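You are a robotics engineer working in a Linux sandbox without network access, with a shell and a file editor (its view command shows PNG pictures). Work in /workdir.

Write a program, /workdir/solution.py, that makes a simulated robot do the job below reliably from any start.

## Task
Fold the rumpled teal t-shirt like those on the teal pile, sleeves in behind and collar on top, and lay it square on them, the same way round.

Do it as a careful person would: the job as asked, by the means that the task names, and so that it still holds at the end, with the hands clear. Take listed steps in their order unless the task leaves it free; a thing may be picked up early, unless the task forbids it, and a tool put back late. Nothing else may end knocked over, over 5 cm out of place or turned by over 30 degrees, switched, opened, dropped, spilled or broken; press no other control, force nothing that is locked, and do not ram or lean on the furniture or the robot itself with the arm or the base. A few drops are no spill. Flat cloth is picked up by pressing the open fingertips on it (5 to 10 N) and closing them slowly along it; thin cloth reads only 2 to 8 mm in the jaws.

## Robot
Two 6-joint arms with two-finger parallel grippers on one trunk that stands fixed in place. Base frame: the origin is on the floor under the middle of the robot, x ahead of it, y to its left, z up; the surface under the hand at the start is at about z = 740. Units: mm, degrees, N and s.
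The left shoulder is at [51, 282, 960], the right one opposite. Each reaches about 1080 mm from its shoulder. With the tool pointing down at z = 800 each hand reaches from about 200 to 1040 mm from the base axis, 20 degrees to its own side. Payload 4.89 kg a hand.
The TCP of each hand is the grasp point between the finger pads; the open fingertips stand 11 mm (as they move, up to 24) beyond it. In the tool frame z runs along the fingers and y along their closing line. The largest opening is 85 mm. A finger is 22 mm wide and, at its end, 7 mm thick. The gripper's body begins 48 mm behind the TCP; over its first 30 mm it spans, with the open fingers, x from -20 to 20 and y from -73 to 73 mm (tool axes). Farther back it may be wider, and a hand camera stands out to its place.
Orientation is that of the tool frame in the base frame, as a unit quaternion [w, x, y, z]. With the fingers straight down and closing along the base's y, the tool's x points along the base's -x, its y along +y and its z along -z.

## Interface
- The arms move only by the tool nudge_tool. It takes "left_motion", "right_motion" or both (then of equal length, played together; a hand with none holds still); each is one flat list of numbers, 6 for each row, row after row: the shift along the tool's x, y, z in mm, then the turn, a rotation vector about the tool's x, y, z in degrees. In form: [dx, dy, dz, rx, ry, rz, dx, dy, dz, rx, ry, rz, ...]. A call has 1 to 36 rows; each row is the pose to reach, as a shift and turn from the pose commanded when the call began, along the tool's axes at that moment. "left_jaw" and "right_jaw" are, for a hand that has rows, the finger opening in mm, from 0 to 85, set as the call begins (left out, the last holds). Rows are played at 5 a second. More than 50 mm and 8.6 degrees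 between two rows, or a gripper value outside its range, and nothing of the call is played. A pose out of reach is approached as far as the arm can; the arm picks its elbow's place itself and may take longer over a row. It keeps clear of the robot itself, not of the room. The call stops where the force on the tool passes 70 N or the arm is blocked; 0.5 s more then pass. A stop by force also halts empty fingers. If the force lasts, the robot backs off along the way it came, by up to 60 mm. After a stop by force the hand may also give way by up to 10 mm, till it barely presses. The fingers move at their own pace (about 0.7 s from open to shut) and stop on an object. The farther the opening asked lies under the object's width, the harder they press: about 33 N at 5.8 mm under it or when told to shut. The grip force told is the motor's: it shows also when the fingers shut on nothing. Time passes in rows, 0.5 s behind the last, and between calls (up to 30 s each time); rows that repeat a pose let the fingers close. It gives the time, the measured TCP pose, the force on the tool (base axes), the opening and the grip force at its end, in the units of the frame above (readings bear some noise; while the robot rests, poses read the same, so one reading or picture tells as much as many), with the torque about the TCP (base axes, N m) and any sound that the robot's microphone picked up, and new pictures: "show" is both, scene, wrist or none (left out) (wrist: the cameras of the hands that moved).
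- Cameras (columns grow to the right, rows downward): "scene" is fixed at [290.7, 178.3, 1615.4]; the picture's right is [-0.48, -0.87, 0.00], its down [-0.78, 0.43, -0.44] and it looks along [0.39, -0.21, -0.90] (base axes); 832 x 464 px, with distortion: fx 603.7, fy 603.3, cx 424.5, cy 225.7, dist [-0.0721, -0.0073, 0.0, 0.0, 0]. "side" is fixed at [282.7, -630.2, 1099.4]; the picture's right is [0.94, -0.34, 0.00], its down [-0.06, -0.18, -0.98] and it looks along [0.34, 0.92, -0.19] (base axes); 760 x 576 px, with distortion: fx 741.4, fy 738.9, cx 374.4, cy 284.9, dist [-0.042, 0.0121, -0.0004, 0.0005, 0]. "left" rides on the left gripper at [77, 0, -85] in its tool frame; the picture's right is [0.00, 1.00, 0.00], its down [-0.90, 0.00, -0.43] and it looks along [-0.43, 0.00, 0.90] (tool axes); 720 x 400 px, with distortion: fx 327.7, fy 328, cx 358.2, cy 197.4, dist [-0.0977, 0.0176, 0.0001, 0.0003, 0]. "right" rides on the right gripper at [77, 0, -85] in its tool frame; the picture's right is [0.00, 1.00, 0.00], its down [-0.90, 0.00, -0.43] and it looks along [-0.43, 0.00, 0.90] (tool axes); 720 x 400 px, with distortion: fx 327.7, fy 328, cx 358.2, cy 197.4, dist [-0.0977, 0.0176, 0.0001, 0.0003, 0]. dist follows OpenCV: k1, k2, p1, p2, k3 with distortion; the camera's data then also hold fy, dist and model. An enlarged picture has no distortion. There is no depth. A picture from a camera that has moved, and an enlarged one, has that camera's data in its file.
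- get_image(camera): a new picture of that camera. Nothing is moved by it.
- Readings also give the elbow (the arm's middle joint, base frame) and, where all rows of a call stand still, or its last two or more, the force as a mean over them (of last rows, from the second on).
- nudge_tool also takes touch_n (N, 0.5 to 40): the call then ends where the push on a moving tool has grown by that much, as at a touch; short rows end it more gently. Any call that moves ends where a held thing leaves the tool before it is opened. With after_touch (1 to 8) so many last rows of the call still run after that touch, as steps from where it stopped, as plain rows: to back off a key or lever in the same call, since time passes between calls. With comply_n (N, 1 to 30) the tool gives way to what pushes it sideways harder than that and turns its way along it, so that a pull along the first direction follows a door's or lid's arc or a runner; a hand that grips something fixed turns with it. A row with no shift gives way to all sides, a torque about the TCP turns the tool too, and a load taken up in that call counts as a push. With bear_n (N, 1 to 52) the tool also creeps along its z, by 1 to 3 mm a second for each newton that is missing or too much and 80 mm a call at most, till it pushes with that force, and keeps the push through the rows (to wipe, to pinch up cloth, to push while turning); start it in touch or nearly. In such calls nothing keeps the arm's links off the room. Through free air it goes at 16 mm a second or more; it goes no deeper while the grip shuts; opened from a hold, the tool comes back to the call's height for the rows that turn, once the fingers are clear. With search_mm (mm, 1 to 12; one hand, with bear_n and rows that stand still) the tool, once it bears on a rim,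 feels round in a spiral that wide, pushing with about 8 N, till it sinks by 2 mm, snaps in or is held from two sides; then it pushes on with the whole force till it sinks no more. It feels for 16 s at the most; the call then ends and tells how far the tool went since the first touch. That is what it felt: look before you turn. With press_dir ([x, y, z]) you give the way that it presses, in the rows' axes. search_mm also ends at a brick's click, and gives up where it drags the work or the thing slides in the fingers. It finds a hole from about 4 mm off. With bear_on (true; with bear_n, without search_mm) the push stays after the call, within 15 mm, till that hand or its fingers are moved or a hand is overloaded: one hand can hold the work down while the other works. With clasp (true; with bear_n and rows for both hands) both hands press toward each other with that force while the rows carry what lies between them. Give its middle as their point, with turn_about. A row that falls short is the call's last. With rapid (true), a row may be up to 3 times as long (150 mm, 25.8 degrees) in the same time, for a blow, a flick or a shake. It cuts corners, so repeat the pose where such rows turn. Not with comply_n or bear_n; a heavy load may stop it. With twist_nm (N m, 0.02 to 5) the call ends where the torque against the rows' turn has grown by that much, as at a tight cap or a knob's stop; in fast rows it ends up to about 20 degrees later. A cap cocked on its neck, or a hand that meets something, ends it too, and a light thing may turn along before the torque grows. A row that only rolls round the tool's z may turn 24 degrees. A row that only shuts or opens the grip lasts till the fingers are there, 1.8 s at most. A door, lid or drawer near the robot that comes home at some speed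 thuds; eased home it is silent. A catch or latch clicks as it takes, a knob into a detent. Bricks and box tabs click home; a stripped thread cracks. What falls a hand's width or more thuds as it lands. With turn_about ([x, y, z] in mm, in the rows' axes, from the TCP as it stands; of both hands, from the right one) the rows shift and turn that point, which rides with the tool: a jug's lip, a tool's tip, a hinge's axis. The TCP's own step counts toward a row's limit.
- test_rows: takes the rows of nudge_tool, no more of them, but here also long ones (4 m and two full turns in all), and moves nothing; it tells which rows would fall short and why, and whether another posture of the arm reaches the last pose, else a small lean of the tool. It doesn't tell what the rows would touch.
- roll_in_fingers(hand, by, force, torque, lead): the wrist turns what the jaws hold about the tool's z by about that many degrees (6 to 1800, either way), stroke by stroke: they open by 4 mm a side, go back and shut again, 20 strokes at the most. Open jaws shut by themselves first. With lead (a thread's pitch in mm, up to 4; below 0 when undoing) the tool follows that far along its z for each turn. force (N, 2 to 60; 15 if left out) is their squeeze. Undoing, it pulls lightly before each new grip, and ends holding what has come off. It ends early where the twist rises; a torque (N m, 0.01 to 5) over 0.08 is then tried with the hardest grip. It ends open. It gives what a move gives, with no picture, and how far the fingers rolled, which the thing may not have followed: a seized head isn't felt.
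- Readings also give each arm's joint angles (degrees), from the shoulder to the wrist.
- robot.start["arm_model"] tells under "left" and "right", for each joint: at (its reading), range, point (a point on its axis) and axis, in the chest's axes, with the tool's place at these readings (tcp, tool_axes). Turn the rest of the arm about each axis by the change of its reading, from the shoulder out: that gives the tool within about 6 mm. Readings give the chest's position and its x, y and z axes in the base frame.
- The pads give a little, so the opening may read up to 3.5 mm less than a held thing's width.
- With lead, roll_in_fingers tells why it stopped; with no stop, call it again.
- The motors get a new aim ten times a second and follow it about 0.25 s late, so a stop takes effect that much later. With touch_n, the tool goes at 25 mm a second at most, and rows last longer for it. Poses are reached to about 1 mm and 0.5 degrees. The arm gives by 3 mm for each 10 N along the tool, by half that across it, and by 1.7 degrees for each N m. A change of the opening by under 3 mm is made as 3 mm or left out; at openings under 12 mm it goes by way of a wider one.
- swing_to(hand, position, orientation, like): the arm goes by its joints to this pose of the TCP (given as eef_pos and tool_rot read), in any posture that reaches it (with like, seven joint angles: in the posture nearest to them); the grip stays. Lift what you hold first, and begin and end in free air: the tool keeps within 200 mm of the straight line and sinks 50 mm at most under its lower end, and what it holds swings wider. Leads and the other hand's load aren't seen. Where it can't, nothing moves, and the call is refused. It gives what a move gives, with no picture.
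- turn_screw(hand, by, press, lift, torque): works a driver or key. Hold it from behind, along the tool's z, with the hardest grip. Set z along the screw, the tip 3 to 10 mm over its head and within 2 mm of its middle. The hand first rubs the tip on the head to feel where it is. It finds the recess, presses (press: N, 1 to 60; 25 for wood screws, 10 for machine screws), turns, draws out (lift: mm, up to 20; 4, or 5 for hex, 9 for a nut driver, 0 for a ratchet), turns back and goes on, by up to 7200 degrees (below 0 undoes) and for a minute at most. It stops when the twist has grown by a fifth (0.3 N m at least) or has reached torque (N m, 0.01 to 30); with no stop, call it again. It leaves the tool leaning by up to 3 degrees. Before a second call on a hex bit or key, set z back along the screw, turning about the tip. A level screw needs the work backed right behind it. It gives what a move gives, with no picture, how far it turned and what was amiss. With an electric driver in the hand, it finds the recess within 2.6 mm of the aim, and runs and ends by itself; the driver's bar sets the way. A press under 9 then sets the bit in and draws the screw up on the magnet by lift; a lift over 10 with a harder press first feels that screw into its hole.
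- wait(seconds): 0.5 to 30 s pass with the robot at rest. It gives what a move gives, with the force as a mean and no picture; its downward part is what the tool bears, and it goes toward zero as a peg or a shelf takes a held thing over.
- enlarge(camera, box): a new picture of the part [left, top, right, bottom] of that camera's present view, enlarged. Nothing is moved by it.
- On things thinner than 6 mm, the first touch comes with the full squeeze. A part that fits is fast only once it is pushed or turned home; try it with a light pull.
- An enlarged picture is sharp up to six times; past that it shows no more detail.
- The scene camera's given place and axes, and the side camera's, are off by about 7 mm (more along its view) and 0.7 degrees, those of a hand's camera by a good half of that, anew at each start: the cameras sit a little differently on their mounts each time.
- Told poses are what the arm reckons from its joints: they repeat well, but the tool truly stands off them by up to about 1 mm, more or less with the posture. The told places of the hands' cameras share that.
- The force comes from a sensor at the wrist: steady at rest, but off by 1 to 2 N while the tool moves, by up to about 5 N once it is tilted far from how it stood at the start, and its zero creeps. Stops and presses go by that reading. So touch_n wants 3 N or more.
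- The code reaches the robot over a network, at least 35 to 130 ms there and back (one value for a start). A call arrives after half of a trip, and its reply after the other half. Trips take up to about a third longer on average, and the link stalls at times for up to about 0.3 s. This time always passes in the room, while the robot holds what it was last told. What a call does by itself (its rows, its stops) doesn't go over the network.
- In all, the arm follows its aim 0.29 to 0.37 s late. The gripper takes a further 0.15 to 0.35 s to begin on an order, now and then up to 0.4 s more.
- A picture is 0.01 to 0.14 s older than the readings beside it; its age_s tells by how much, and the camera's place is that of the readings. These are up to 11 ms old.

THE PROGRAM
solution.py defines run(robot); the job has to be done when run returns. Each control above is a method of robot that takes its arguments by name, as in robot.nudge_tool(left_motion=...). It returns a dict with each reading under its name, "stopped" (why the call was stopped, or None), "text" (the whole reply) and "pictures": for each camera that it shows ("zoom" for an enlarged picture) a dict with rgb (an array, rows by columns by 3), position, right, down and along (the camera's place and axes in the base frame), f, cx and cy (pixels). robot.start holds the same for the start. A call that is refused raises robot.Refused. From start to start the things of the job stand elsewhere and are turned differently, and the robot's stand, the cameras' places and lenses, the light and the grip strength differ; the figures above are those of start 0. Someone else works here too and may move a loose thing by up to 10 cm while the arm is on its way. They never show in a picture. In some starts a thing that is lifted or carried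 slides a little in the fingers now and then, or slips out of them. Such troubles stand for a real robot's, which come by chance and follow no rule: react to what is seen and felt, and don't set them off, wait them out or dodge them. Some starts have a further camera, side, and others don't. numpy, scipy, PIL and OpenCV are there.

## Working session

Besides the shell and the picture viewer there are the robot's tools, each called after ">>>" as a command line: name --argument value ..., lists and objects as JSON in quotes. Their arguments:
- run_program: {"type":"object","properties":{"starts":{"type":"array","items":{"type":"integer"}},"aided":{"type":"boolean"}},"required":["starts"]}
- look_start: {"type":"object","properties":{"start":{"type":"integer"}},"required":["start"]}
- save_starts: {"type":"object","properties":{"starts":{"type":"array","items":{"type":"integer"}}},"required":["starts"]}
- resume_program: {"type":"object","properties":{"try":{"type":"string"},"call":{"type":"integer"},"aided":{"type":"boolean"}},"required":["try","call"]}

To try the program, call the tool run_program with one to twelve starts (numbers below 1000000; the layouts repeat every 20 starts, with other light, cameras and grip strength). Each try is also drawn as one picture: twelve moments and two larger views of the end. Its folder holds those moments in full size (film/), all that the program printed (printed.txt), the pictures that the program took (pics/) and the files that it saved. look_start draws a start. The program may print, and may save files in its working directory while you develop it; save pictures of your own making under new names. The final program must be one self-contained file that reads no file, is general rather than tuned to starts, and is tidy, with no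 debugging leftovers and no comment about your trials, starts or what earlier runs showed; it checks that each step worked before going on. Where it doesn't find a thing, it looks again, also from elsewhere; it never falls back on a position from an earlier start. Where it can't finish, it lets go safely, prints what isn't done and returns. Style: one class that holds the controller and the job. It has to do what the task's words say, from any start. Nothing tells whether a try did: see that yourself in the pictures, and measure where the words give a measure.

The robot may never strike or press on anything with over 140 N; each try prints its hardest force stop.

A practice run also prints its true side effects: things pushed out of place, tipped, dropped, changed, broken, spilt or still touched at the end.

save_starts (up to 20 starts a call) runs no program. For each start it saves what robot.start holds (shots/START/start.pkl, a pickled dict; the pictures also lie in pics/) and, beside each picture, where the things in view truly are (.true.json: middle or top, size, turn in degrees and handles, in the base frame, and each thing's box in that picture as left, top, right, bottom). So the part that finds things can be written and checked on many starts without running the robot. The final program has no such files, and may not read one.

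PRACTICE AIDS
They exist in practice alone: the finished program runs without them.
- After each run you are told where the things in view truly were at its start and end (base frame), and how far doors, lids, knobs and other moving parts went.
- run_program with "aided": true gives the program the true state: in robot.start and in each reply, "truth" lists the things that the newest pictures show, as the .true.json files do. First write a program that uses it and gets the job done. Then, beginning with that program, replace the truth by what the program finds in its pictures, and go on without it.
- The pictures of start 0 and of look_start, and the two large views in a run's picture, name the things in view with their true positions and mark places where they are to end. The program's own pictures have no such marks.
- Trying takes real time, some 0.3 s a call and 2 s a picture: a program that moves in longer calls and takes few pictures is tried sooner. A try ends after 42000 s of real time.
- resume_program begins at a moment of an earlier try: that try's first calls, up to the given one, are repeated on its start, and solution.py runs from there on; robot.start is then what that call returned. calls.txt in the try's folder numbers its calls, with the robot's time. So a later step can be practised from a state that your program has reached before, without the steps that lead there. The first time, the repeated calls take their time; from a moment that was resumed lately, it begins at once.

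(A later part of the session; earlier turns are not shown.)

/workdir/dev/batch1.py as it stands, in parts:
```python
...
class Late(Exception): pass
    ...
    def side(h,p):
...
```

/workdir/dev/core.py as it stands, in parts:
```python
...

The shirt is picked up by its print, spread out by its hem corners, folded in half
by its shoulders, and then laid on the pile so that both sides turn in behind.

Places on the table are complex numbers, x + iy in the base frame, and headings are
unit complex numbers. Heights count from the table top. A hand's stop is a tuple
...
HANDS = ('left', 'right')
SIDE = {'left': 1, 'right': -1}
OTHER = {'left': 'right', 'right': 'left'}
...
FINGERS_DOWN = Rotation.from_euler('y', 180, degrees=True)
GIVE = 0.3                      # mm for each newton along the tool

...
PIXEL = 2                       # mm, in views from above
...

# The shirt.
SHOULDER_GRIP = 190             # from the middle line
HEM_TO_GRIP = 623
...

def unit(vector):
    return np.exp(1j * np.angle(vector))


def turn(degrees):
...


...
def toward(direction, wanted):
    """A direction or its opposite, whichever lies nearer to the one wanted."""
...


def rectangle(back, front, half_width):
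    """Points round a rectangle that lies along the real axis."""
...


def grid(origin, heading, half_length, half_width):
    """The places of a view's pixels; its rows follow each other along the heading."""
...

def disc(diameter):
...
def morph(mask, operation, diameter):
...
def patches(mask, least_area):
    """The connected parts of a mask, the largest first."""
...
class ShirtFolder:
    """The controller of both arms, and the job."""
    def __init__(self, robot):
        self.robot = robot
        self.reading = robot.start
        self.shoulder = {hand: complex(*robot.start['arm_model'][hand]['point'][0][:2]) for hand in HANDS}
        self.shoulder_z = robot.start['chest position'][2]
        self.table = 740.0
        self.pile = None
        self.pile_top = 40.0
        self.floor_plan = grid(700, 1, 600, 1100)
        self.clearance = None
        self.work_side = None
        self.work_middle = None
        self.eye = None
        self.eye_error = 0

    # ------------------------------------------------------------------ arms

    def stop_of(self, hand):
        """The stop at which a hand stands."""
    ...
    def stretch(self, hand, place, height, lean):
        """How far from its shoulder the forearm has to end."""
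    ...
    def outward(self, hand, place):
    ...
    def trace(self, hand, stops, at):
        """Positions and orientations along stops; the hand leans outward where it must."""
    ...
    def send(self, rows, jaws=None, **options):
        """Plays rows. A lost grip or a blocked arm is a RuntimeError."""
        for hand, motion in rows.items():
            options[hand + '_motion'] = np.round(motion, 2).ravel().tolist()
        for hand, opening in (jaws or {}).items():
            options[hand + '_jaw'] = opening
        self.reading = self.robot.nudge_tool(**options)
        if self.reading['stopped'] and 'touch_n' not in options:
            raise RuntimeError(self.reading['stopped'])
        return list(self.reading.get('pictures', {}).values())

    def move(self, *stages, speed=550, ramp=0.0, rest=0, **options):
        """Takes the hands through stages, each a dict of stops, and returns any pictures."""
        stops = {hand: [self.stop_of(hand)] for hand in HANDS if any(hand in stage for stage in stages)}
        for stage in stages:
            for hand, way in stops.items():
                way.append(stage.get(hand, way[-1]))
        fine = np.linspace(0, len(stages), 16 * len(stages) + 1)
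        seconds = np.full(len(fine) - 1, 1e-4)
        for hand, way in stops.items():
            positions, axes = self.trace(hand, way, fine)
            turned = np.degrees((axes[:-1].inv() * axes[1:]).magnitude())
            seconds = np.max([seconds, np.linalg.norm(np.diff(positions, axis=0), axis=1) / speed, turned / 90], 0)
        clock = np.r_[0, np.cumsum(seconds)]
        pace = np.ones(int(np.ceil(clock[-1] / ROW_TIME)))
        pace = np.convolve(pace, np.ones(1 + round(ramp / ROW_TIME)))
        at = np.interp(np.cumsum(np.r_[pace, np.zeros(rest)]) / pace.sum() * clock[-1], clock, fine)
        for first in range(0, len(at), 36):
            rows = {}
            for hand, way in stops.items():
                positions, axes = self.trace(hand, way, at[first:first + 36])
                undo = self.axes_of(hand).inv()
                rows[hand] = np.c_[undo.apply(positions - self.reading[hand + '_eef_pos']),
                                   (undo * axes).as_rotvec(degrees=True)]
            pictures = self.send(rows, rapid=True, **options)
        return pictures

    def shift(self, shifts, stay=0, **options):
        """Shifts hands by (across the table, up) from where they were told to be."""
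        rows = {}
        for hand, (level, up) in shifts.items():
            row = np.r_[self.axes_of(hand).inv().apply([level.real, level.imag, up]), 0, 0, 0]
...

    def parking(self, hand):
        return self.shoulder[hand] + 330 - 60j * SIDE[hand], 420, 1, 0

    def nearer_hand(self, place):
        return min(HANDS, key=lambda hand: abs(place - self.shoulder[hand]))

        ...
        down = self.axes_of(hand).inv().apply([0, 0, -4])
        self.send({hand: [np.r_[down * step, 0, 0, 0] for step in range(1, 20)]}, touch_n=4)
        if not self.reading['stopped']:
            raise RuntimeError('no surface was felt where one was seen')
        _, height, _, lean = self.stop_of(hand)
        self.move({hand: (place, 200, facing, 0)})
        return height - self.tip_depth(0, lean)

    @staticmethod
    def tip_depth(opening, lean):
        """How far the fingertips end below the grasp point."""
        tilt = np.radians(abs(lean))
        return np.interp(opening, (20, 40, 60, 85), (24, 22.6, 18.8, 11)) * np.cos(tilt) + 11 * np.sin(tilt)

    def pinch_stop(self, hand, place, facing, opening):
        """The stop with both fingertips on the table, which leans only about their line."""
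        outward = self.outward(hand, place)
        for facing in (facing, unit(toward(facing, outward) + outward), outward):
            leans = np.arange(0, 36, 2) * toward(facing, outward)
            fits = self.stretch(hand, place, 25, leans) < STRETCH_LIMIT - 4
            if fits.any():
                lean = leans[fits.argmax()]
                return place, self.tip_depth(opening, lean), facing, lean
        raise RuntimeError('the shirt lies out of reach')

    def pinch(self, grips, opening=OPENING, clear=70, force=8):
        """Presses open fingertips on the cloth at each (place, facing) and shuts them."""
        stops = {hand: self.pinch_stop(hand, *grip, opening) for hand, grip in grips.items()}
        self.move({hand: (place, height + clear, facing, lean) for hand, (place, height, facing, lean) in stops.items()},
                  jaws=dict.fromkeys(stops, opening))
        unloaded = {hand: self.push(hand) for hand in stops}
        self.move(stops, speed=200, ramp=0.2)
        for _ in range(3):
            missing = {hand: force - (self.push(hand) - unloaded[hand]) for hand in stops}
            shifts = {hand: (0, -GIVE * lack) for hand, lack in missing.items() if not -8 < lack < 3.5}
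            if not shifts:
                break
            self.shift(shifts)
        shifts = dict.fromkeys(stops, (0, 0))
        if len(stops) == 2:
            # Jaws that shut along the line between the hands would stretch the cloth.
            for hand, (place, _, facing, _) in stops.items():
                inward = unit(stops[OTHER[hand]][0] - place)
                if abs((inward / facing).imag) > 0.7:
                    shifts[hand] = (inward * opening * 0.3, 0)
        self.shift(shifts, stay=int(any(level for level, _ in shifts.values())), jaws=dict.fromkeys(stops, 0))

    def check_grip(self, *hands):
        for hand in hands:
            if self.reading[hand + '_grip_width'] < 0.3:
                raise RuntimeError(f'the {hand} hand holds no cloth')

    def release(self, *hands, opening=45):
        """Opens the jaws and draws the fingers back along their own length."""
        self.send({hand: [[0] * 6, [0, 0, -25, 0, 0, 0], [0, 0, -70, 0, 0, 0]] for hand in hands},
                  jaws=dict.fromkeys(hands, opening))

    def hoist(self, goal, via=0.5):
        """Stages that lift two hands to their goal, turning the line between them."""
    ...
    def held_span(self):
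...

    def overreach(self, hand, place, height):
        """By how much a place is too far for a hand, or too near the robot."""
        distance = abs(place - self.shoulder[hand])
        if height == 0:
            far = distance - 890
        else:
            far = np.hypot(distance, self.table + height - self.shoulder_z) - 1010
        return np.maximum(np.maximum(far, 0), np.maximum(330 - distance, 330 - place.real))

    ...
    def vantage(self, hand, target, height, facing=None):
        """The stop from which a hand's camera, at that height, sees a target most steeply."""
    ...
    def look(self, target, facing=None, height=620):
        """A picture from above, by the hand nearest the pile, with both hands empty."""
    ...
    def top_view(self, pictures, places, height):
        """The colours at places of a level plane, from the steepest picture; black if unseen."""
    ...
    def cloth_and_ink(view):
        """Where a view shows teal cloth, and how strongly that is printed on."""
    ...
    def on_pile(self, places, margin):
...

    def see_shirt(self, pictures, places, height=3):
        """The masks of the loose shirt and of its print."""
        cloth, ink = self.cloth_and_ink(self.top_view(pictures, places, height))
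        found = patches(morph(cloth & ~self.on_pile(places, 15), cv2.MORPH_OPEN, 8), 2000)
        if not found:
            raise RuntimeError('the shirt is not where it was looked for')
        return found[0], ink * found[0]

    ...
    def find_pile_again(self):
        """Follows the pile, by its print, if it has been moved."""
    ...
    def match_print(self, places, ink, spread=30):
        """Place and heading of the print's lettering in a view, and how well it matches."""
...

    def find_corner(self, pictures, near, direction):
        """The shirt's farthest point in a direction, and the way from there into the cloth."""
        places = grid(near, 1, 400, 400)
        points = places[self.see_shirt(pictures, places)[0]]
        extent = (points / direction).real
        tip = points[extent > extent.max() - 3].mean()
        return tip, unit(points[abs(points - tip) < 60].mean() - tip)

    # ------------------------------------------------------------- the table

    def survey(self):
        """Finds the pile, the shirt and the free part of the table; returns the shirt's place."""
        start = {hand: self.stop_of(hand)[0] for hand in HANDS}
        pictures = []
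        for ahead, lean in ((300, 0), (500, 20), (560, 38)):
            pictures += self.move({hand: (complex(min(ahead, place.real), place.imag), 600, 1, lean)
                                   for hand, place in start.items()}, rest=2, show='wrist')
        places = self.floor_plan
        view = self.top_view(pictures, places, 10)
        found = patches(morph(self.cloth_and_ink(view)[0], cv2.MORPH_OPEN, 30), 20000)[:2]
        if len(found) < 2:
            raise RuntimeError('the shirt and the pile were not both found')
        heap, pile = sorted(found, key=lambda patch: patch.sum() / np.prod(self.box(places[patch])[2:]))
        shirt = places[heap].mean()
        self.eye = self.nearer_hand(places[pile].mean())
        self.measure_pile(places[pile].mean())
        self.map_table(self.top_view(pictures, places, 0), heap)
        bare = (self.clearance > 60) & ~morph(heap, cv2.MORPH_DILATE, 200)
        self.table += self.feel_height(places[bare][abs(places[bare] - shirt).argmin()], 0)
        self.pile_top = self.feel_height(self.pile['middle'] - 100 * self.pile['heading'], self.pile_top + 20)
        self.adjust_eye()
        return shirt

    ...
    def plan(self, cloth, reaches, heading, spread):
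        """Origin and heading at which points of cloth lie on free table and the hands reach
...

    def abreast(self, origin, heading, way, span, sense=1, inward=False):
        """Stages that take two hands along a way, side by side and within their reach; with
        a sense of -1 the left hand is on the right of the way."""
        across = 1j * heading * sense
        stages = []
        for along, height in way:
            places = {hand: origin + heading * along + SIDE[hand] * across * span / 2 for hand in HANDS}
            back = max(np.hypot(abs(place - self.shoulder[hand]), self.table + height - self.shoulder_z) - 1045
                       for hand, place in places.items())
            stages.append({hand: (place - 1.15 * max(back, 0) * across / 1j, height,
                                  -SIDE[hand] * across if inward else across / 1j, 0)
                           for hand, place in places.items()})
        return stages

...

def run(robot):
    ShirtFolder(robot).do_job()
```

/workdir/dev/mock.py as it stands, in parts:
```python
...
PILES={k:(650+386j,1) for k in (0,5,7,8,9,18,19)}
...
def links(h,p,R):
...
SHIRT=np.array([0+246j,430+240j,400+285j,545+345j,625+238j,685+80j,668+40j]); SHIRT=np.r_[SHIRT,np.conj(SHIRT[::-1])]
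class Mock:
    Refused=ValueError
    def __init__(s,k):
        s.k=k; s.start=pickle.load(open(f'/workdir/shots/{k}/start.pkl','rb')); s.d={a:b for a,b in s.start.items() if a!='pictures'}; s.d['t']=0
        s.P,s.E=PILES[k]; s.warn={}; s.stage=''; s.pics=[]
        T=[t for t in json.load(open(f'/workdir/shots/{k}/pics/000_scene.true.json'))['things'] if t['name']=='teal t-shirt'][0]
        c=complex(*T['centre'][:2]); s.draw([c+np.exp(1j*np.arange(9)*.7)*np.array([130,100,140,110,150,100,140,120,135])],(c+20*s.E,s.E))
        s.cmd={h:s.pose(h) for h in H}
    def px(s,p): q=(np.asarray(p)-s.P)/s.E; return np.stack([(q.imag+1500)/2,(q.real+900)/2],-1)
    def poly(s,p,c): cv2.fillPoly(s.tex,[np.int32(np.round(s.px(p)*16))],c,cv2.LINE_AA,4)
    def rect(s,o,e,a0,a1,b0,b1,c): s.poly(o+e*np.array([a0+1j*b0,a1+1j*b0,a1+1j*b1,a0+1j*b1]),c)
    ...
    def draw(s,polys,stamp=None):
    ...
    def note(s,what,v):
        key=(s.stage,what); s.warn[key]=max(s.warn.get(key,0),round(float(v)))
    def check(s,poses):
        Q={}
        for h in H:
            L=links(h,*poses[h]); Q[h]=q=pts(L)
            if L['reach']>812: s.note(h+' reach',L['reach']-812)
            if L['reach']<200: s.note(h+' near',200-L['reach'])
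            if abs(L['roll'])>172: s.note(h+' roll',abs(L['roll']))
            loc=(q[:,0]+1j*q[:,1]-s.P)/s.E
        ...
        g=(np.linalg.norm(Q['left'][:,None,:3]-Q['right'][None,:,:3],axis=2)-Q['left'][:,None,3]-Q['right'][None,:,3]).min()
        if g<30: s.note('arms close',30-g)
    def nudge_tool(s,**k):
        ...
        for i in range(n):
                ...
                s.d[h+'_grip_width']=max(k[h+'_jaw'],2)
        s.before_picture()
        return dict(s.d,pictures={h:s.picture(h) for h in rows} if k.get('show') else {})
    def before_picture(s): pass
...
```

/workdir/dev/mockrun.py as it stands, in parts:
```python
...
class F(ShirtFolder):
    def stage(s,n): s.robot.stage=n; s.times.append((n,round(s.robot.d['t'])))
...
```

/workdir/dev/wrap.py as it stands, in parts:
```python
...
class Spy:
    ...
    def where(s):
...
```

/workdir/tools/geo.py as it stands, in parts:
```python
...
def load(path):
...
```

```bash
cd /workdir; cp dev/core.py dev/core_b2.py; python3 - <<'E'
import re
s=open('dev/core.py').read()
def rep(a,b,n=1):
    global s
    assert s.count(a)>=1,a
    s=s.replace(a,b) if n==0 else s.replace(a,b,n)
def cut(a,b,new):
    global s
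    i=s.index(a); j=s.index(b,i); s=s[:i]+new+s[j:]

cut('The shirt is picked up by its print','Places on the table','''The hands go from corner to corner of the shirt, stretching it and laying it out, until
its shoulders lie flat. It is folded in half by the shoulders, lifted along one side fold
and laid on the pile so that both sides turn in behind.

''')
cut('# The shirt.\n','def unit','''# The shirt; its shoulder line is given as (across, along) from the print's lettering.
SHOULDER_LINE = ((0, 249), (72, 260), (100, 243), (130, 232), (238, 190))
SHOULDER_GRIP = 190             # from the middle line
HEM_TO_GRIP = 623
GRIP_TO_COLLAR = 62
HEM_SPAN = 485                  # the most that grips at the hem's corners lie apart
OPENING = 40

# The way on which one hand trails the shirt, as (distance along the heading, height).
TRAIL = ((-620, 830), (0, 330))
# Two hands lay it out over this distance, between heights that go by their span.
LAY_RUN = 650
LAY_HEIGHTS = ((HEM_SPAN, 725, 410), (590, 720, 310), (690, 590, 310), (np.inf, 510, 310))


''')
rep("        self.eye_error = 0\n","        self.eye_error = 0\n        self.grips = []\n")
rep("        return list(self.reading.get('pictures', {}).values())","        return self.reading.get('pictures')")
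rep("""            pictures = self.send(rows, rapid=True, **options)
        return pictures
""","""            pictures = self.send(rows, rapid=True, **options)
        for hand, way in stops.items():
            place, height = self.stop_of(hand)[:2]
            if np.hypot(abs(place - way[-1][0]), height - way[-1][1]) > 35:
                raise RuntimeError(f'the {hand} hand fell short')
        return pictures
""")
cut("    def parking(self","    def nearer_hand",'''    def parking(self, hand):
        aside = max(360, SIDE[hand] * self.work_middle.imag + 400)
        return complex(390, SIDE[hand] * aside), 420, 1, 0

''')
rep("self.work_middle = None","self.work_middle = 0j")
rep("def pinch_stop(self, hand, place, facing, opening):\n        \"\"\"The stop with both fingertips on the table, which","def pinch_stop(self, hand, place, facing, opening, level):\n        \"\"\"The stop with both fingertips on a level, which")
rep("self.stretch(hand, place, 25, leans)","self.stretch(hand, place, level + 25, leans)")
rep("return place, self.tip_depth(opening, lean), facing, lean","return place, level + self.tip_depth(opening, lean), facing, lean")
rep("def pinch(self, grips, opening=OPENING, clear=70, force=8):","def pinch(self, grips, opening=OPENING, level=0):")
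rep("self.pinch_stop(hand, *grip, opening)","self.pinch_stop(hand, *grip, opening, level)")
rep("(place, height + clear, facing, lean)","(place, height + 70, facing, lean)")
rep("missing = {hand: force - ","missing = {hand: PINCH_FORCE - ")
rep("GIVE = 0.3 ","PINCH_FORCE = 8\nGIVE = 0.3 ")
cut("\n    def check_grip","    def release",'''        self.grips = [hand for hand in self.grips if hand not in stops] + list(stops)

    def holders(self):
        """The hands that hold cloth, the older grip first."""
        return [hand for hand in self.grips if self.reading[hand + '_grip_width'] > 0.3]

    def check_grip(self, *hands):
        for hand in hands:
            if hand not in self.holders():
                raise RuntimeError(f'the {hand} hand holds no cloth')

''')
rep("""own length.\"\"\"
""","""own length.\"\"\"
        self.grips = [hand for hand in self.grips if hand not in hands]
""")
rep("""    def overreach(self""",'''    def tension(self):
        """How hard the cloth draws the hands together."""
        line = np.subtract(self.reading['left_eef_pos'], self.reading['right_eef_pos']) / self.held_span()
        return np.subtract(self.reading['right_contact_force'], self.reading['left_contact_force']) @ line / 2

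    def distance(self, hand, place, height):
        return np.hypot(abs(place - self.shoulder[hand]), self.table + height - self.shoulder_z)

    def overreach(self''')
cut("        distance = abs(place - self.shoulder[hand])\n        if height == 0","\n    # ---",'''        radius = abs(place - self.shoulder[hand])
        far = self.distance(hand, place, height) - 1010 if height else radius - 890
        return np.maximum(np.maximum(far, 0), 330 - np.minimum(radius, place.real))
''')
cut("    def see_shirt","    @staticmethod\n    def box",'''    def see_shirt(self, pictures, places):
        """The masks of the loose shirt, of its print, and of places where it could lie unseen."""
        view = self.top_view(pictures, places, 4)
        cloth, ink = self.cloth_and_ink(view)
        hidden = self.on_pile(places, 15) | ~view.any(2)
        found = patches(morph(cloth & ~hidden, cv2.MORPH_OPEN, 8), 1500)
        if not found:
            raise RuntimeError('the shirt is not where it was looked for')
        return found[0], ink * found[0], hidden

''')
cut("    def find_corner","    # ------------------------------------------------------------- the table",'''    def find_corner(self, pictures, near, doubt):
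        """The sharpest corner of the shirt's outline near a place, and the way into the cloth."""
        places = grid(near, 1, 100 + doubt, 100 + doubt)
        cloth, ink, hidden = self.see_shirt(pictures, places)
        around = disc(80)
        share = cv2.filter2D(np.float32(cloth | morph(hidden, cv2.MORPH_DILATE, 8)), -1, around / around.sum())
        printed = cv2.filter2D(ink, -1, np.float32(around)) * PIXEL ** 2 > 60
        cost = np.where(cloth, share + 0.2 * printed + 0.05 * (abs(places - near) / doubt) ** 4, 1)
        if cost.min() > 0.7:
            raise RuntimeError('no corner shows')
        tip = places.flat[cost.argmin()]
        return tip, unit(places[cloth & (abs(places - tip) < 55)].mean() - tip)

    def see_end(self, hand, near, direction, facing):
        """The shirt's points in a view of its end in a direction, and the farthest of them."""
        for _ in range(3):
            pictures = self.move({hand: self.vantage(hand, near, 580, facing)}, rest=1, show='wrist', jaws={hand: OPENING})
            places = grid(near, direction, 400, 440)
            try:
                points = places[self.see_shirt([pictures[hand]], places)[0]]
            except RuntimeError:
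                near -= 200 * direction
                continue
            beyond = ((points - near) / direction).real
            if -100 < beyond.max() < 160:
                return points, points[beyond.argmax()]
            near += beyond.max() * direction
        raise RuntimeError('the end of the shirt is not seen')

    @staticmethod
    def fit_shoulders(points, heading):
        """Lays the shoulder line on the far edge of points: the mean misfit, and the frame
        of the lettering that goes with it."""
        step, origin = 4, points.mean()
        line = np.interp(abs(np.arange(-200, 201, step)), *np.transpose(SHOULDER_LINE))
        fits = []
        for angle in range(-20, 21):
            local = (points - origin) / (heading * turn(angle))
            edge = np.full(301, -1000.0)
            np.maximum.at(edge, np.clip(np.round(local.imag / step).astype(int) + 150, 0, 300), local.real)
            offsets = np.lib.stride_tricks.sliding_window_view(edge, len(line))[60:141] - line
            along = np.median(offsets, axis=1)
            misfit = abs(offsets - along[:, None]).mean(1)
            fits.append((misfit.min(), angle, along[misfit.argmin()], (misfit.argmin() - 40) * step))
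        misfit, angle, along, across = min(fits)
        return misfit, origin + heading * turn(angle) * complex(along, across), heading * turn(angle)

''')
rep("""rest=2, show='wrist')
        places = self.floor_plan""","""rest=2, show='wrist').values()
        places = self.floor_plan""")
cut("    def abreast","def run(robot)",'''    def abreast(self, origin, heading, way, span, sense=1):
        """Stages that take two hands along a way, side by side and within their reach; with
        a sense of -1 the left hand is on the right of the way."""
        facing = heading * sense
        stages = []
        for along, height in way:
            places = {hand: origin + heading * along + 0.5j * SIDE[hand] * facing * span for hand in HANDS}
            back = max(self.distance(hand, place, height) - 1055 for hand, place in places.items())
            stages.append({hand: (place - 1.15 * max(back, 0) * facing, height, facing, 0)
                           for hand, place in places.items()})
        return stages

    # ------------------------------------------------------------- spreading

    def take_corners(self, tips):
        """Has each hand look closely at its corner and pinch it, till the grips hold."""
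        for inset in (24, 34, 44):
            pictures = self.move({hand: self.vantage(hand, tip, 340) for hand, tip in tips.items()},
                                 rest=1, show='wrist', jaws=dict.fromkeys(tips, OPENING))
            grips = {}
            for hand in tips:
                tips[hand], inward = self.find_corner([pictures[hand]], tips[hand], 60)
                grips[hand] = (tips[hand] + inset * inward, toward(inward, self.outward(hand, tips[hand]) - 1j * SIDE[hand]))
            self.pinch(grips)
            tips = {hand: tip for hand, tip in tips.items() if hand not in self.holders()}
            if not tips:
                return
            self.release(*tips)
        raise RuntimeError('a corner was not gripped')

    def take_heap(self):
        """With empty hands, takes the corner that sticks out most from the shirt."""
        places = grid(self.shirt, 1, 500, 500)
        pictures = self.look(self.shirt)
        seen = places[self.see_shirt(pictures, places)[0]].mean()
        if abs(seen - self.shirt) > 60:
            pictures = self.look(seen)
        self.shirt = seen
        tip, _ = self.find_corner(pictures, seen, 400)
        hand = self.first_hand(tip)
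        self.move({OTHER[hand]: self.parking(OTHER[hand])})
        self.take_corners({hand: tip})

    def first_hand(self, tip):
        far_hand = OTHER[self.eye]
        return far_hand if abs(tip - self.shoulder[far_hand]) < 1040 else self.eye

    def take_second(self, hand, tip):
        """Takes a corner with the free hand; the other gives it room, or lets go."""
        anchor = OTHER[hand]
        place, height, facing, _ = self.stop_of(anchor)
        aside = max(120 - SIDE[anchor] * (place - tip).imag, 0)
        place += 1j * SIDE[anchor] * aside
        if aside > 130 or abs(place - tip) < 250:
            self.release(anchor)
            self.move({anchor: self.parking(anchor)})
        elif aside:
            self.move({anchor: (place, height + aside, facing, 0)})
        self.take_corners({hand: tip})

    def take_tail(self):
        """With one hand holding, trails the shirt over the table and takes its other end."""
        hand, = self.holders()
        free = OTHER[hand]
        (start, high), (_, low) = TRAIL
        tail = low - high - 40
        origin, heading = self.plan(rectangle(start, -100, 80), [(hand, *stop) for stop in TRAIL] + [(free, tail, 0)],
                                    self.pile['heading'] * turn(45 * SIDE[hand]), 40)
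        place, height, facing, _ = self.stop_of(hand)
        way = [{hand: (origin + heading * along, height, 1, 0)} for along, height in TRAIL]
        self.shirt = origin + heading * start / 2
        self.move({hand: (place, max(height, 300), facing, 0), free: self.parking(free)}, way[0], ramp=0.4, rest=2)
        self.check_grip(hand)
        self.move(way[1], speed=380, ramp=0.2)
        near = origin + heading * tail
        self.take_second(free, self.see_end(free, near, -heading, toward(1j * heading, self.outward(free, near)))[1])

    def pull_taut(self, origin, heading, stop):
        """Lifts the shirt with both hands and draws them apart; returns the taut span."""
        span = self.held_span()
        self.move(*self.hoist(self.abreast(origin, heading, [stop], span)[0]), speed=450, ramp=0.4, rest=1)
        slack = self.tension()
        while span < 780:
            self.check_grip(*HANDS)
            span += 50
            self.move(*self.abreast(origin, heading, [stop], span), speed=130)
            if self.tension() - slack > 3:
                return span - min((self.tension() - slack - 3) * 4, 50)
        raise RuntimeError('the shirt does not come taut')

    def lay_out(self):
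        """With both hands holding, lays the shirt out and takes the corners at its far end.
        Where that end is the shoulders, returns the frame of the lettering instead."""
        older, newer = self.holders()
        reaches = [(hand, along + 280j * SIDE[hand], height) for hand in HANDS
                   for along, height in ((-LAY_RUN, 700), (0, 350), (-350, 0))]
        origin, heading = self.plan(rectangle(-450, 30, 270), reaches, self.pile['heading'], 30)
        self.shirt = origin - 200 * heading
        start = max(-LAY_RUN, (330 - origin.real) / heading.real)
        span = self.pull_taut(origin, heading, (start, 720))
        _, high, low = next(heights for heights in LAY_HEIGHTS if span < heights[0])
        self.move(*self.abreast(origin, heading, ((start, high), (0, low)), span), speed=350, ramp=0.2)
        self.move(*self.abreast(origin, heading, ((-30, 110),), min(span, 440)), speed=350)
        self.release(older)
        points, tip = self.see_end(older, origin - heading * (high - low + 30), -heading, heading)
        misfit, *frame = self.fit_shoulders(points, -heading)
        if span < HEM_SPAN and misfit < 10:
            self.release(newer)
            return frame
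        corners = {hand: points[(points / (heading * turn(135 * SIDE[hand]))).real.argmax()] for hand in HANDS}
        if (abs(corners['left'] - corners['right']) > 400
                and all(((corner - tip) / heading).real < 130 for corner in corners.values())):
            self.release(newer)
            self.take_corners(corners)
        else:
            self.take_second(older, tip)

    def spread(self):
        """Works on the shirt until its shoulders lie flat; returns the lettering's frame."""
        for _ in range(14):
            try:
                frame = (self.take_heap, self.take_tail, self.lay_out)[len(self.holders())]()
                if frame:
                    return frame
            except RuntimeError as trouble:
                self.note(trouble)
                self.shirt = self.work_middle
                empty = [hand for hand in HANDS if hand not in self.holders()]
                if empty:
                    self.release(*empty)
        raise RuntimeError('the shirt did not open out')

    # --------------------------------------------------------------- folding

    def measure_shirt(self, near, heading, facing):
        """The shirt's points, and the frame of its lettering if the print lies flat on top."""
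        places = grid(near, heading, 300, 400)
        cloth, ink, _ = self.see_shirt(self.look(near, toward(facing, self.outward(self.eye, near))), places)
        *frame, score = self.match_print(places, ink)
        return places[cloth], ink.sum() * PIXEL ** 2 > 400, frame if score > 0.6 else None

    @staticmethod
    def edges(points, across):
        """Where the cloth begins and ends along a line beside the middle line."""
        along = points.real[abs(points.imag - across) < 3]
        if not len(along):
            raise RuntimeError('the shirt does not lie open')
        return along.min(), along.max()

    def fold_in_half(self, lettering, heading):
        """Lifts the shirt by its shoulders and lays the chest over the hem; returns its frame."""
        points, face_up, frame = self.measure_shirt(lettering + 100 * heading, heading, heading)
        lettering, heading = frame or self.fit_shoulders(points, heading)[1:]
        points = (points - lettering) / heading
        grips = {}
        for hand in HANDS:
            across = -SIDE[hand] * SHOULDER_GRIP
            grips[hand] = (lettering + heading * complex(self.shoulder_edge(points, across) - 20, across), -heading)
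        self.shoulder_pinch(grips, face_up)
        self.check_grip(*HANDS)
        span = abs(grips['left'][0] - grips['right'][0]) - OPENING
        sense = -1 if face_up else 1
        length = self.pile['length'] + 8
        way = self.half_fold_way(-length / 2)
        reaches = [(hand, along + 0.5j * sense * SIDE[hand] * span, height) for hand in HANDS for along, height in way[1:]]
        reaches += [(hand, point, 0) for hand, point in self.side_grips(length).items()]
        wanted = self.pile['heading'] * turn(-self.work_side * (90 - 35 * sense))
        origin, heading = self.plan(rectangle(-length / 2, length / 2, 200), reaches, wanted, 20)
        self.shirt = origin
        stages = self.half_stages(origin, heading, way, span, sense)
        self.move(*self.hoist(stages[0]), speed=400, ramp=0.6, rest=2)
        self.check_grip(*HANDS)
        self.move(*stages[1:], speed=250, ramp=0.4)
        self.release(*HANDS)
        return origin, heading

    def shoulder_pinch(self, grips, face_up):
        self.pinch(grips)

    def half_stages(self, *plan):
        return self.abreast(*plan)

    def shoulder_edge(self, points, across):
        return self.edges(points, across)[1]

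    def half_fold_way(self, fold):
        end = -fold - GRIP_TO_COLLAR
        chest = end - fold
        hem = fold + HEM_TO_GRIP - chest - 12
        return ((hem + 40, HEM_TO_GRIP + 45), (hem - 90, HEM_TO_GRIP - 40), (fold - 35, chest + 25),
                (fold - 10, chest - 15), (end - 40, 75), (end, 60), (end, 32))

    def side_grips(self, length):
        """Where the hands hold the line of a side fold, in the frame of the half-folded shirt."""
        across = 1j * self.work_side * (self.pile['width'] / 2 - 3)
        ends = (length / 2 - 68 + across, -length / 2 + 28 + across)

        def farthest(hands):
            return max(abs(self.pile['middle'] + self.pile['heading'] * np.conj(end) - self.shoulder[hand])
                       for hand, end in zip(hands, ends))

        return dict(zip(min(HANDS, HANDS[::-1], key=farthest), ends))

    def fold_onto_pile(self, near, heading):
        """Lifts the half-folded shirt along one side fold and lays it on the pile, sides under."""
        self.find_pile_again()
        points, _, frame = self.measure_shirt(near, heading, 1j * heading)
        if not frame:
            raise RuntimeError('the print does not lie flat')
        lettering, heading = frame
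        points = (points - lettering) / heading
        fold = np.median([self.edges(points, across)[0] for across in range(-120, 121, 20)])
        collar = points.real[abs(points.imag) < 130].max()
        middle = lettering + heading * (fold + collar) / 2
        self.check_half(points, fold, collar)
        grips = self.side_grips(collar - fold)
        self.pinch({hand: (middle + heading * point, heading) for hand, point in grips.items()}, opening=80)
        self.check_grip(*HANDS)
        twists = {hand: self.stop_of(hand)[2] / heading for hand in HANDS}
        stages, short = self.side_stages(grips, twists)
        self.move(*self.hoist(stages[0]), speed=400, ramp=0.6, rest=2)
        self.check_grip(*HANDS)
        self.move(*stages[1:], speed=250, ramp=0.4)
        self.release(*HANDS, opening=35)
        if short:
            self.draw_over(short)

    def check_half(self, points, fold, collar):
        if abs(collar - fold - self.pile['length']) > 25:
            raise RuntimeError('the half fold has the wrong length')

    def side_way(self, half):
        return ((-160, 520, 0), (-60, 450, 0), (half - 70, 370, 15), (half - 28, 325, 30), (half - 28, 240, 35),
                (10, 135, 35), (16 - half, 42, 35))

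    def side_stages(self, grips, twists):
        """The stages that lay the side folds, and by how much they stay short of the pile."""
        heading = self.pile['heading']
        away = -1j * self.work_side * heading
        places = {hand: self.pile['middle'] + heading * point.real for hand, point in grips.items()}
        way = self.side_way(abs(grips['left'].imag))
        short = next(short for short in range(0, 1000, 5) if all(
            self.distance(hand, place + away * (across - short), self.pile_top + height) < 1075
            for hand, place in places.items() for across, height, _ in way))
        way = [(across - short, self.pile_top + height, lean) for across, height, lean in way]
        across, height, lean = way[-1]
        if short <= 65:
            way[-1], short = (across + short, height, lean), 0
        else:
            way[-1] = (across, height - self.pile_top, lean)
        return [{hand: (place + away * across, height, heading * twists[hand], lean * away)
                 for hand, place in places.items()} for across, height, lean in way], short

    def draw_over(self, distance):
        """Draws the folded shirt across the pile by its far side."""
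        hand, heading = self.eye, self.pile['heading']
        away = -1j * self.work_side * heading
        place = self.pile['middle'] + away * (self.pile['width'] / 2 - distance - 25)
        self.move({OTHER[hand]: self.parking(OTHER[hand])})
        self.pinch({hand: (place, heading)}, opening=60, level=self.pile_top + 5)
        self.check_grip(hand)
        height = self.pile_top + 36
        self.move({hand: (place, height, heading, 0)}, {hand: (place + away * distance, height, heading, 25 * away)}, speed=120)
        self.release(hand, opening=35)

    # --------------------------------------------------------------- the job

    def note(self, trouble):
        print('Trying again:', trouble)

    def let_go(self):
        """Lays whatever the hands hold on the free table and opens them."""
        holding = self.holders()
        for hand in HANDS:
            if hand not in holding:
                self.release(hand)
                self.move({hand: self.parking(hand)})
        if holding:
            span = min(self.held_span(), 300) if len(holding) == 2 else 0
            stages = self.abreast(self.work_middle, 1, ((60, 720), (60, 450), (-100, 130)), span)
            self.move(*({hand: stage[hand] for hand in holding} for stage in stages), speed=400, ramp=0.2)
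            self.release(*holding)
            self.shirt = self.work_middle

    def do_job(self):
        self.shirt = self.survey()
        for _ in range(4):
            try:
                self.fold_onto_pile(*self.fold_in_half(*self.spread()))
                self.look(self.pile['middle'], self.pile['heading'])
                return
            except RuntimeError as trouble:
                self.note(trouble)
                self.let_go()


''')
rep("        self.grips = []\n","        self.grips = []\n        self.shirt = None\n")
open('dev/core.py','w').write(s)
E
python3 -c "
import sys; sys.path.insert(0,'dev'); import core"; wc -l dev/core.py
```

```text
885 dev/core.py
```

```bash
cd /workdir; python3 - <<'E'
s=open('dev/mock.py').read()
s=s.replace("        s.before_picture()\n        return dict(s.d,","""        line=cur['left'][0]-cur['right'][0]; sp=np.linalg.norm(line)
        if getattr(s,'taut',None) and min(cur[h][0][2] for h in H)>1000:
            T=max(sp-s.taut,0)*.2*line/sp; s.d['left_contact_force']=(-T).tolist(); s.d['right_contact_force']=T.tolist()
        s.before_picture()
        return dict(s.d,""")
s=s.replace("if g<30: s.note('arms close',30-g)","if g<45: s.note('arms close',45-g)")
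open('dev/mock.py','w').write(s)
E
cat > dev/mockrun.py <<'E'
import sys,traceback,numpy as np
sys.path.insert(0,'/workdir/dev')
import core
from core import *
from mock import Mock,SHIRT
class F(ShirtFolder):
    pending=None; k=0
    def stage(s,n): s.robot.stage=n; s.times.append((n,round(s.robot.d['t'])))
    def note(s,t): print('  trouble',s.robot.stage,t); s.n+=1; assert s.n<3
    def take_heap(s): s.stage('heap'); return super().take_heap()
    def take_tail(s): s.stage('tail'); return super().take_tail()
    def lay_out(s):
        s.k+=1; s.stage('lay%d'%s.k); s.robot.taut=(700,630,430)[min(s.k,3)-1]; return super().lay_out()
    def plan(s,*a):
        o,h=super().plan(*a); m=s.robot; s.plans.append((m.stage,complex(np.round((o-m.P)/m.E)),round(np.angle(h/m.E,deg=True))))
        if m.stage=='tail': m.draw([o+h*np.array([-560,-480-60j,0-50j,50j,-480+60j])])
        if m.stage=='lay1':
            l=s.lat*SIDE[s.holders()[1]]; m.draw([o+h*np.array([-290+1j*l,60-230j,60+230j])])
        if m.stage=='lay2': m.draw([o+h*np.array([-350+246j,-350-246j,60-240j,60+240j])])
        if m.stage=='lay3':
            e=-h; hem=o+h*(685-385); P=SHIRT.copy(); P=np.where(P.real<260,260+1j*P.imag,P)
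            m.draw([hem+e*P],None if s.flip else (hem+e*425,e))
        if m.stage=='half':
            L=s.pile['length']+8; hem=o+h*(L/2-685)
            P=SHIRT.copy(); P=np.where(P.real<685-L,685-L+1j*P.imag,P); m.taut=None
            m.draw([hem+h*P],(hem+h*425,h))
        return o,h
    def check_half(s,p,f,c): s.plans.append(('len',round(c-f)))
    def side_stages(s,*a):
        o=super().side_stages(*a); s.plans.append(('short',o[1])); return o
def go(k,flip=False,lat=0):
    m=Mock(k); f=F(m); f.times=[]; f.plans=[]; f.flip=flip; f.lat=lat; f.n=0
    try:
        f.stage('survey'); f.shirt=f.survey()
        fr=f.spread()
        f.stage('half'); fr=f.fold_in_half(*fr)
        f.stage('pile'); f.fold_onto_pile(*fr)
        f.stage('end')
    except Exception: print(traceback.format_exc()[-300:])
    print(k,m.P,f.times[-1],[p for p in f.plans if p[0] not in('lay2','lay3')]); print('   warn',{' '.join(a):b for a,b in m.warn.items()},flush=True)
    return m,f
if __name__=='__main__':
    for k in map(int,sys.argv[1:]): m,f=go(k,False,-50); go(k,True,100)
    print(f.times)
E
time python3 dev/mockrun.py 0 2
```

```text
0 (650+386j) ('end', 146) [('tail', (330-734j), -45), ('lay1', (362-446j), 0), ('half', (-6-398j), 105), ('len', 377), ('short', 0)]
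   warn {'pile arms close': 32}
0 (650+386j) ('end', 149) [('tail', (330-734j), -45), ('lay1', (362-446j), 0), ('half', (42-430j), 75), ('len', 377), ('short', 0)]
   warn {'half right clutter': 11, 'pile arms close': 32}
2 (450+386j) ('end', 148) [('tail', (322-734j), -45), ('lay1', (434-494j), -10), ('half', (98-462j), 125), ('len', 374), ('short', 0)]
   warn {'survey left near': 18, 'lay1 left backwall': 57, 'lay1 right clutter': 20, 'lay2 left backwall': 50, 'lay2 right clutter': 4, 'lay3 left backwall': 26, 'pile arms close': 44}
2 (450+386j) ('end', 150) [('tail', (322-734j), -45), ('lay1', (434-494j), -10), ('half', (98-462j), 75), ('len', 372), ('short', 0)]
   warn {'survey left near': 18, 'lay1 left backwall': 57, 'lay1 right clutter': 20, 'lay2 left backwall': 50, 'lay2 right clutter': 4, 'lay3 left backwall': 26, 'half right clutter': 17, 'pile arms close': 43}
[('survey', 0), ('heap', 26), ('tail', 38), ('lay1', 54), ('lay2', 73), ('lay3', 97), ('half', 110), ('pile', 128), ('end', 148)]
real	0m10.148s
user	0m10.311s
sys	0m0.360s
```

```bash
cd /workdir; python3 - <<'E'
s=open('dev/core.py').read()
s=s.replace("""        reaches = [(hand, along + 280j * SIDE[hand], height) for hand in HANDS
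                   for along, height in ((-LAY_RUN, 700), (0, 350), (-350, 0))]
        origin, heading = self.plan(rectangle(-450, 30, 270), reaches, self.pile['heading'], 30)""","""        reaches = [(hand, along + 280j * SIDE[hand], height) for hand in HANDS for along, height in ((0, 350), (-350, 0))]
        origin, heading = self.plan(rectangle(-580, 10, 270), reaches, self.pile['heading'], 30)""")
s=s.replace("rectangle(start, -100, 80)","rectangle(tail, -10, 90)")
open('dev/core.py','w').write(s)
s=open('dev/mock.py').read()
s=s.replace("key=(s.stage,what); s.warn[key]=max(s.warn.get(key,0),round(float(v)))","""key=(s.stage,what)
        if round(float(v))>s.warn.get(key,(0,))[0]: s.warn[key]=(round(float(v)),)+tuple(int(x) for h in H for x in s.now[h][0]-[s.P.real,s.P.imag,740]) if s.verbose else (round(float(v)),)""")
s=s.replace("        Q={}\n","        Q={}; s.now=poses\n").replace("    Refused=ValueError\n","    Refused=ValueError; verbose=True\n")
open('dev/mock.py','w').write(s)
E
python3 dev/mockrun.py 0 2 10 13
```

```text
0 (650+386j) ('end', 146) [('tail', (266-670j), -45), ('lay1', (362-446j), 0), ('half', (-6-398j), 105), ('len', 377), ('short', 0)]
   warn {'pile arms close': (32, 121, -80, 503, -158, -80, 503)}
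0 (650+386j) ('end', 149) [('tail', (266-670j), -45), ('lay1', (362-446j), 0), ('half', (42-430j), 75), ('len', 377), ('short', 0)]
   warn {'half right clutter': (11, 12, -404, 75, 123, -767, 75), 'pile arms close': (32, 121, -80, 503, -158, -80, 503)}
2 (450+386j) ('end', 146) [('tail', (242-718j), -55), ('lay1', (370-446j), 0), ('half', (98-462j), 125), ('len', 374), ('short', 0)]
   warn {'survey left near': (18, -98, 0, 63, -60, -858, 420), 'pile arms close': (44, 120, 113, 359, -157, 113, 358)}
2 (450+386j) ('end', 148) [('tail', (242-718j), -55), ('lay1', (370-446j), 0), ('half', (98-462j), 75), ('len', 372), ('short', 0)]
   warn {'survey left near': (18, -98, 0, 63, -60, -858, 420), 'half right clutter': (13, 21, -406, 75, 132, -769, 75), 'pile arms close': (43, 119, 113, 359, -156, 113, 358)}
10 (800+386j) ('end', 148) [('tail', (260-718j), -45), ('lay1', (292-446j), 0), ('half', (-76-350j), 105), ('len', 374), ('short', 0)]
   warn {'pile arms close': (36, 121, -189, 559, -156, -189, 559)}
10 (800+386j) ('end', 150) [('tail', (260-718j), -45), ('lay1', (292-446j), 0), ('half', (-60-398j), 75), ('len', 373), ('short', 0)]
   warn {'half right clutter': (10, -57, -403, 75, 53, -767, 75), 'pile arms close': (18, 120, -189, 558, -155, -190, 558)}
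13 (750+486j) ('end', 160) [('tail', (262-722j), -45), ('lay1', (326-450j), 0), ('half', (-42-418j), 105), ('len', 374), ('short', 100)]
   warn {'lay1 right clutter': (3, 318, -126, 259, 318, -773, 260), 'pile arms close': (1, 121, -16, 393, -156, -16, 393)}
13 (750+486j) ('end', 162) [('tail', (262-722j), -45), ('lay1', (326-450j), 0), ('half', (-26-482j), 75), ('len', 373), ('short', 100)]
   warn {'lay1 right clutter': (3, 318, -126, 259, 318, -773, 260), 'half right clutter': (14, -23, -407, 75, 87, -771, 75), 'pile arms close': (5, 120, -15, 393, -156, -15, 392)}
[('survey', 0), ('heap', 27), ('tail', 38), ('lay1', 52), ('lay2', 72), ('lay3', 96), ('half', 110), ('pile', 128), ('end', 160)]
```

```bash
cd /workdir; cat > /tmp/g.py <<'E'
import sys,pickle; sys.path.insert(0,'/workdir/dev')
from core import *; import mock; from mock import Mock,links,pts,PILES
def gap(f,st):
    Q={}
    for h in HANDS:
        p,a=f.trace(h,[st[h],st[h]],np.array([0.])); Q[h]=pts(links(h,p[0],a.as_matrix()[0]))
    G=np.linalg.norm(Q['left'][:,None,:3]-Q['right'][None,:,:3],axis=2)-Q['left'][:,None,3]-Q['right'][None,:,3]
    i,j=np.unravel_index(G.argmin(),G.shape); return int(G.min()),int(i//7),int(j//7)
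f=ShirtFolder(Mock(0))
if __name__=='__main__':
  print('start19',[gap(f,{'left':(757+1j*(386+a),h+38,1,1j*l),'right':(511+1j*(380+a),h+38,1,1j*l)})  for a,h,l in ((-160,520,0),(-60,450,0),(68,370,15),(162,280,35),(10,135,35),(-138,42,35))])
  for P in (450+386j,550+386j,650+386j,800+386j,700+536j):
    print(P)
    for a,h in ((-160,520),(-60,450),(68,370),(110,325),(110,240),(10,135),(-122,42)):
        print('  ',a,h,[gap(f,{'left':(P+115+1j*a,h+38,1,1j*ll),'right':(P-152+1j*a,h+38,1,1j*lr)})[0] for ll,lr in ((0,0),(0,35),(0,50),(20,35),(20,50),(35,35),(35,50),(35,60))],gap(f,{'left':(P+115+1j*a,h+38,1,20j),'right':(P-152+1j*a,h+38,1,45j)}))
E
python3 /tmp/g.py
```

```text
start19 [(74, 3, 5), (46, 0, 7), (74, 0, 4), (92, 2, 6), (54, 3, 4), (62, 3, 4)]
(450+386j)
   -160 520 [45, 71, 84, 50, 62, 30, 42, 49] (58, 0, 7)
   -60 450 [59, 63, 67, 68, 72, 50, 61, 72] (70, 0, 7)
   68 370 [31, 63, 79, 48, 90, 18, 61, 76] (78, 2, 5)
   110 325 [15, 42, 54, 39, 73, 8, 55, 83] (72, 2, 5)
   110 240 [17, 35, 49, 53, 66, 27, 74, 88] (63, 0, 3)
   10 135 [28, 65, 61, 83, 82, 75, 89, 94] (82, 0, 7)
   -122 42 [75, 116, 128, 96, 127, 84, 107, 126] (117, 3, 5)
(550+386j)
   -160 520 [28, 53, 63, 39, 45, 27, 33, 35] (43, 0, 7)
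   -60 450 [64, 74, 79, 62, 76, 34, 46, 57] (70, 2, 6)
   68 370 [38, 83, 105, 52, 88, 18, 59, 73] (79, 2, 5)
   110 325 [37, 78, 100, 59, 91, 23, 56, 82] (77, 2, 5)
   110 240 [42, 85, 111, 63, 106, 27, 78, 98] (96, 3, 4)
   10 135 [35, 118, 134, 85, 112, 75, 88, 107] (102, 3, 4)
   -122 42 [75, 128, 134, 94, 126, 82, 103, 124] (115, 3, 5)
(650+386j)
   -160 520 [75, 91, 107, 38, 70, 13, 35, 50] (60, 3, 5)
   -60 450 [21, 38, 44, 34, 38, 1, 14, 26] (37, 0, 7)
   68 370 [28, 84, 102, 65, 74, 31, 47, 59] (72, 2, 6)
   110 325 [41, 93, 117, 84, 90, 51, 60, 70] (89, 2, 6)
   110 240 [70, 119, 134, 90, 107, 52, 70, 96] (97, 2, 5)
   10 135 [63, 119, 134, 85, 113, 73, 88, 107] (103, 3, 5)
   -122 42 [75, 128, 134, 93, 124, 80, 100, 121] (113, 3, 5)
(800+386j)
   -160 520 [30, 21, 22, -18, -14, -41, -49, -37] (-17, 3, 5)
   -60 450 [74, 67, 63, 31, 29, -2, -1, 1] (29, 3, 5)
   68 370 [65, 103, 111, 60, 64, 23, 27, 26] (64, 2, 6)
   110 325 [54, 101, 107, 63, 68, 32, 36, 37] (66, 2, 6)
   110 240 [59, 107, 121, 83, 86, 58, 59, 61] (85, 2, 6)
   10 135 [63, 133, 134, 97, 113, 55, 84, 92] (103, 3, 5)
   -122 42 [64, 127, 134, 92, 122, 70, 89, 110] (111, 3, 5)
(700+536j)
   -160 520 [61, 76, 84, 28, 34, -10, -7, -3] (31, 2, 6)
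   -60 450 [20, 60, 67, 31, 44, 0, 12, 13] (38, 2, 6)
   68 370 [0, 36, 54, 61, 63, 52, 53, 52] (62, 2, 6)
   110 325 [22, 48, 66, 82, 83, 64, 65, 63] (83, 2, 6)
   110 240 [73, 105, 122, 107, 106, 85, 84, 85] (106, 2, 6)
   10 135 [127, 155, 149, 142, 140, 118, 114, 110] (141, 2, 6)
   -122 42 [96, 118, 134, 84, 112, 74, 87, 105] (102, 3, 4)
```

```bash
cd /workdir; cat > /tmp/g2.py <<'E'
import sys; sys.path.insert(0,'/tmp')
from g import *
for k in (0,10,16,17,14,13,6,3,1):
    P=PILES[k][0]; row=[]
    for lim,ml in ((792,100),(792,60),(805,100),(805,60),(812,70)):
        def need(a,h):
            for d in range(0,500,5):
                p=P-152+1j*(a-d); L=np.arange(ml)*f.outward('right',p)
                if f.stretch('right',p,h+38,L).min()<lim: return d
        row.append((need(110,325),need(110,240),need(-122,42)))
    print(k,P,row)
E
python3 /tmp/g2.py; python3 - <<'E'
import pickle,glob,numpy as np,sys
sys.path.insert(0,'/workdir/dev')
from mock import links,Rot
best=[]
for f in sorted(glob.glob('/workdir/runs/00[48]_*/calls.pkl')):
    st,calls=pickle.load(open(f,'rb'))
    for i,c in enumerate(calls):
        o=c[2]
        for h in('left','right'):
            if isinstance(o,dict) and h+'_eef_pos' in o:
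                q=o[h+'_tool_rot']; L=links(h,np.array(o[h+'_eef_pos']),Rot.from_quat([*q[1:],q[0]]).as_matrix()); best.append((round(L['reach']),o[h+'_joint angles'][3],f[14:26],i))
best.sort(); print(best[-12:])
E
```

```text
0 (650+386j) [(0, 0, 0), (0, 0, 0), (0, 0, 0), (0, 0, 0), (0, 0, 0)]
10 (800+386j) [(40, 30, 0), (60, 40, 0), (25, 15, 0), (45, 25, 0), (20, 10, 0)]
16 (700+436j) [(35, 25, 0), (50, 30, 0), (20, 10, 0), (35, 15, 0), (15, 0, 0)]
17 (750+436j) [(60, 50, 0), (75, 60, 0), (45, 35, 0), (60, 45, 0), (40, 30, 0)]
14 (800+436j) [(90, 80, 0), (110, 90, 0), (75, 65, 0), (95, 75, 0), (70, 60, 0)]
13 (750+486j) [(110, 100, 0), (125, 110, 0), (95, 85, 0), (110, 95, 0), (90, 80, 0)]
6 (700+536j) [(135, 125, 0), (150, 130, 0), (120, 110, 0), (135, 115, 0), (115, 100, 0)]
3 (750+586j) [(210, 200, 0), (225, 210, 0), (195, 185, 0), (210, 195, 0), (190, 180, 0)]
1 (600+736j) [(285, 280, 55), (305, 285, 55), (275, 265, 40), (290, 270, 40), (270, 255, 35)]
[(799, 24.1, '008_start7/c', 47), (799, 24.1, '008_start8/c', 39), (799, 24.2, '008_start18/', 31), (800, 23.3, '008_start0/c', 39), (800, 23.5, '008_start8/c', 47), (800, 23.6, '008_start5/c', 31), (800, 23.6, '008_start9/c', 39), (801, 22.9, '008_start8/c', 55), (802, 21.6, '008_start0/c', 55), (802, 21.8, '008_start7/c', 55), (817, 1.4, '008_start17/', 49), (817, 1.7, '008_start16/', 66)]
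```

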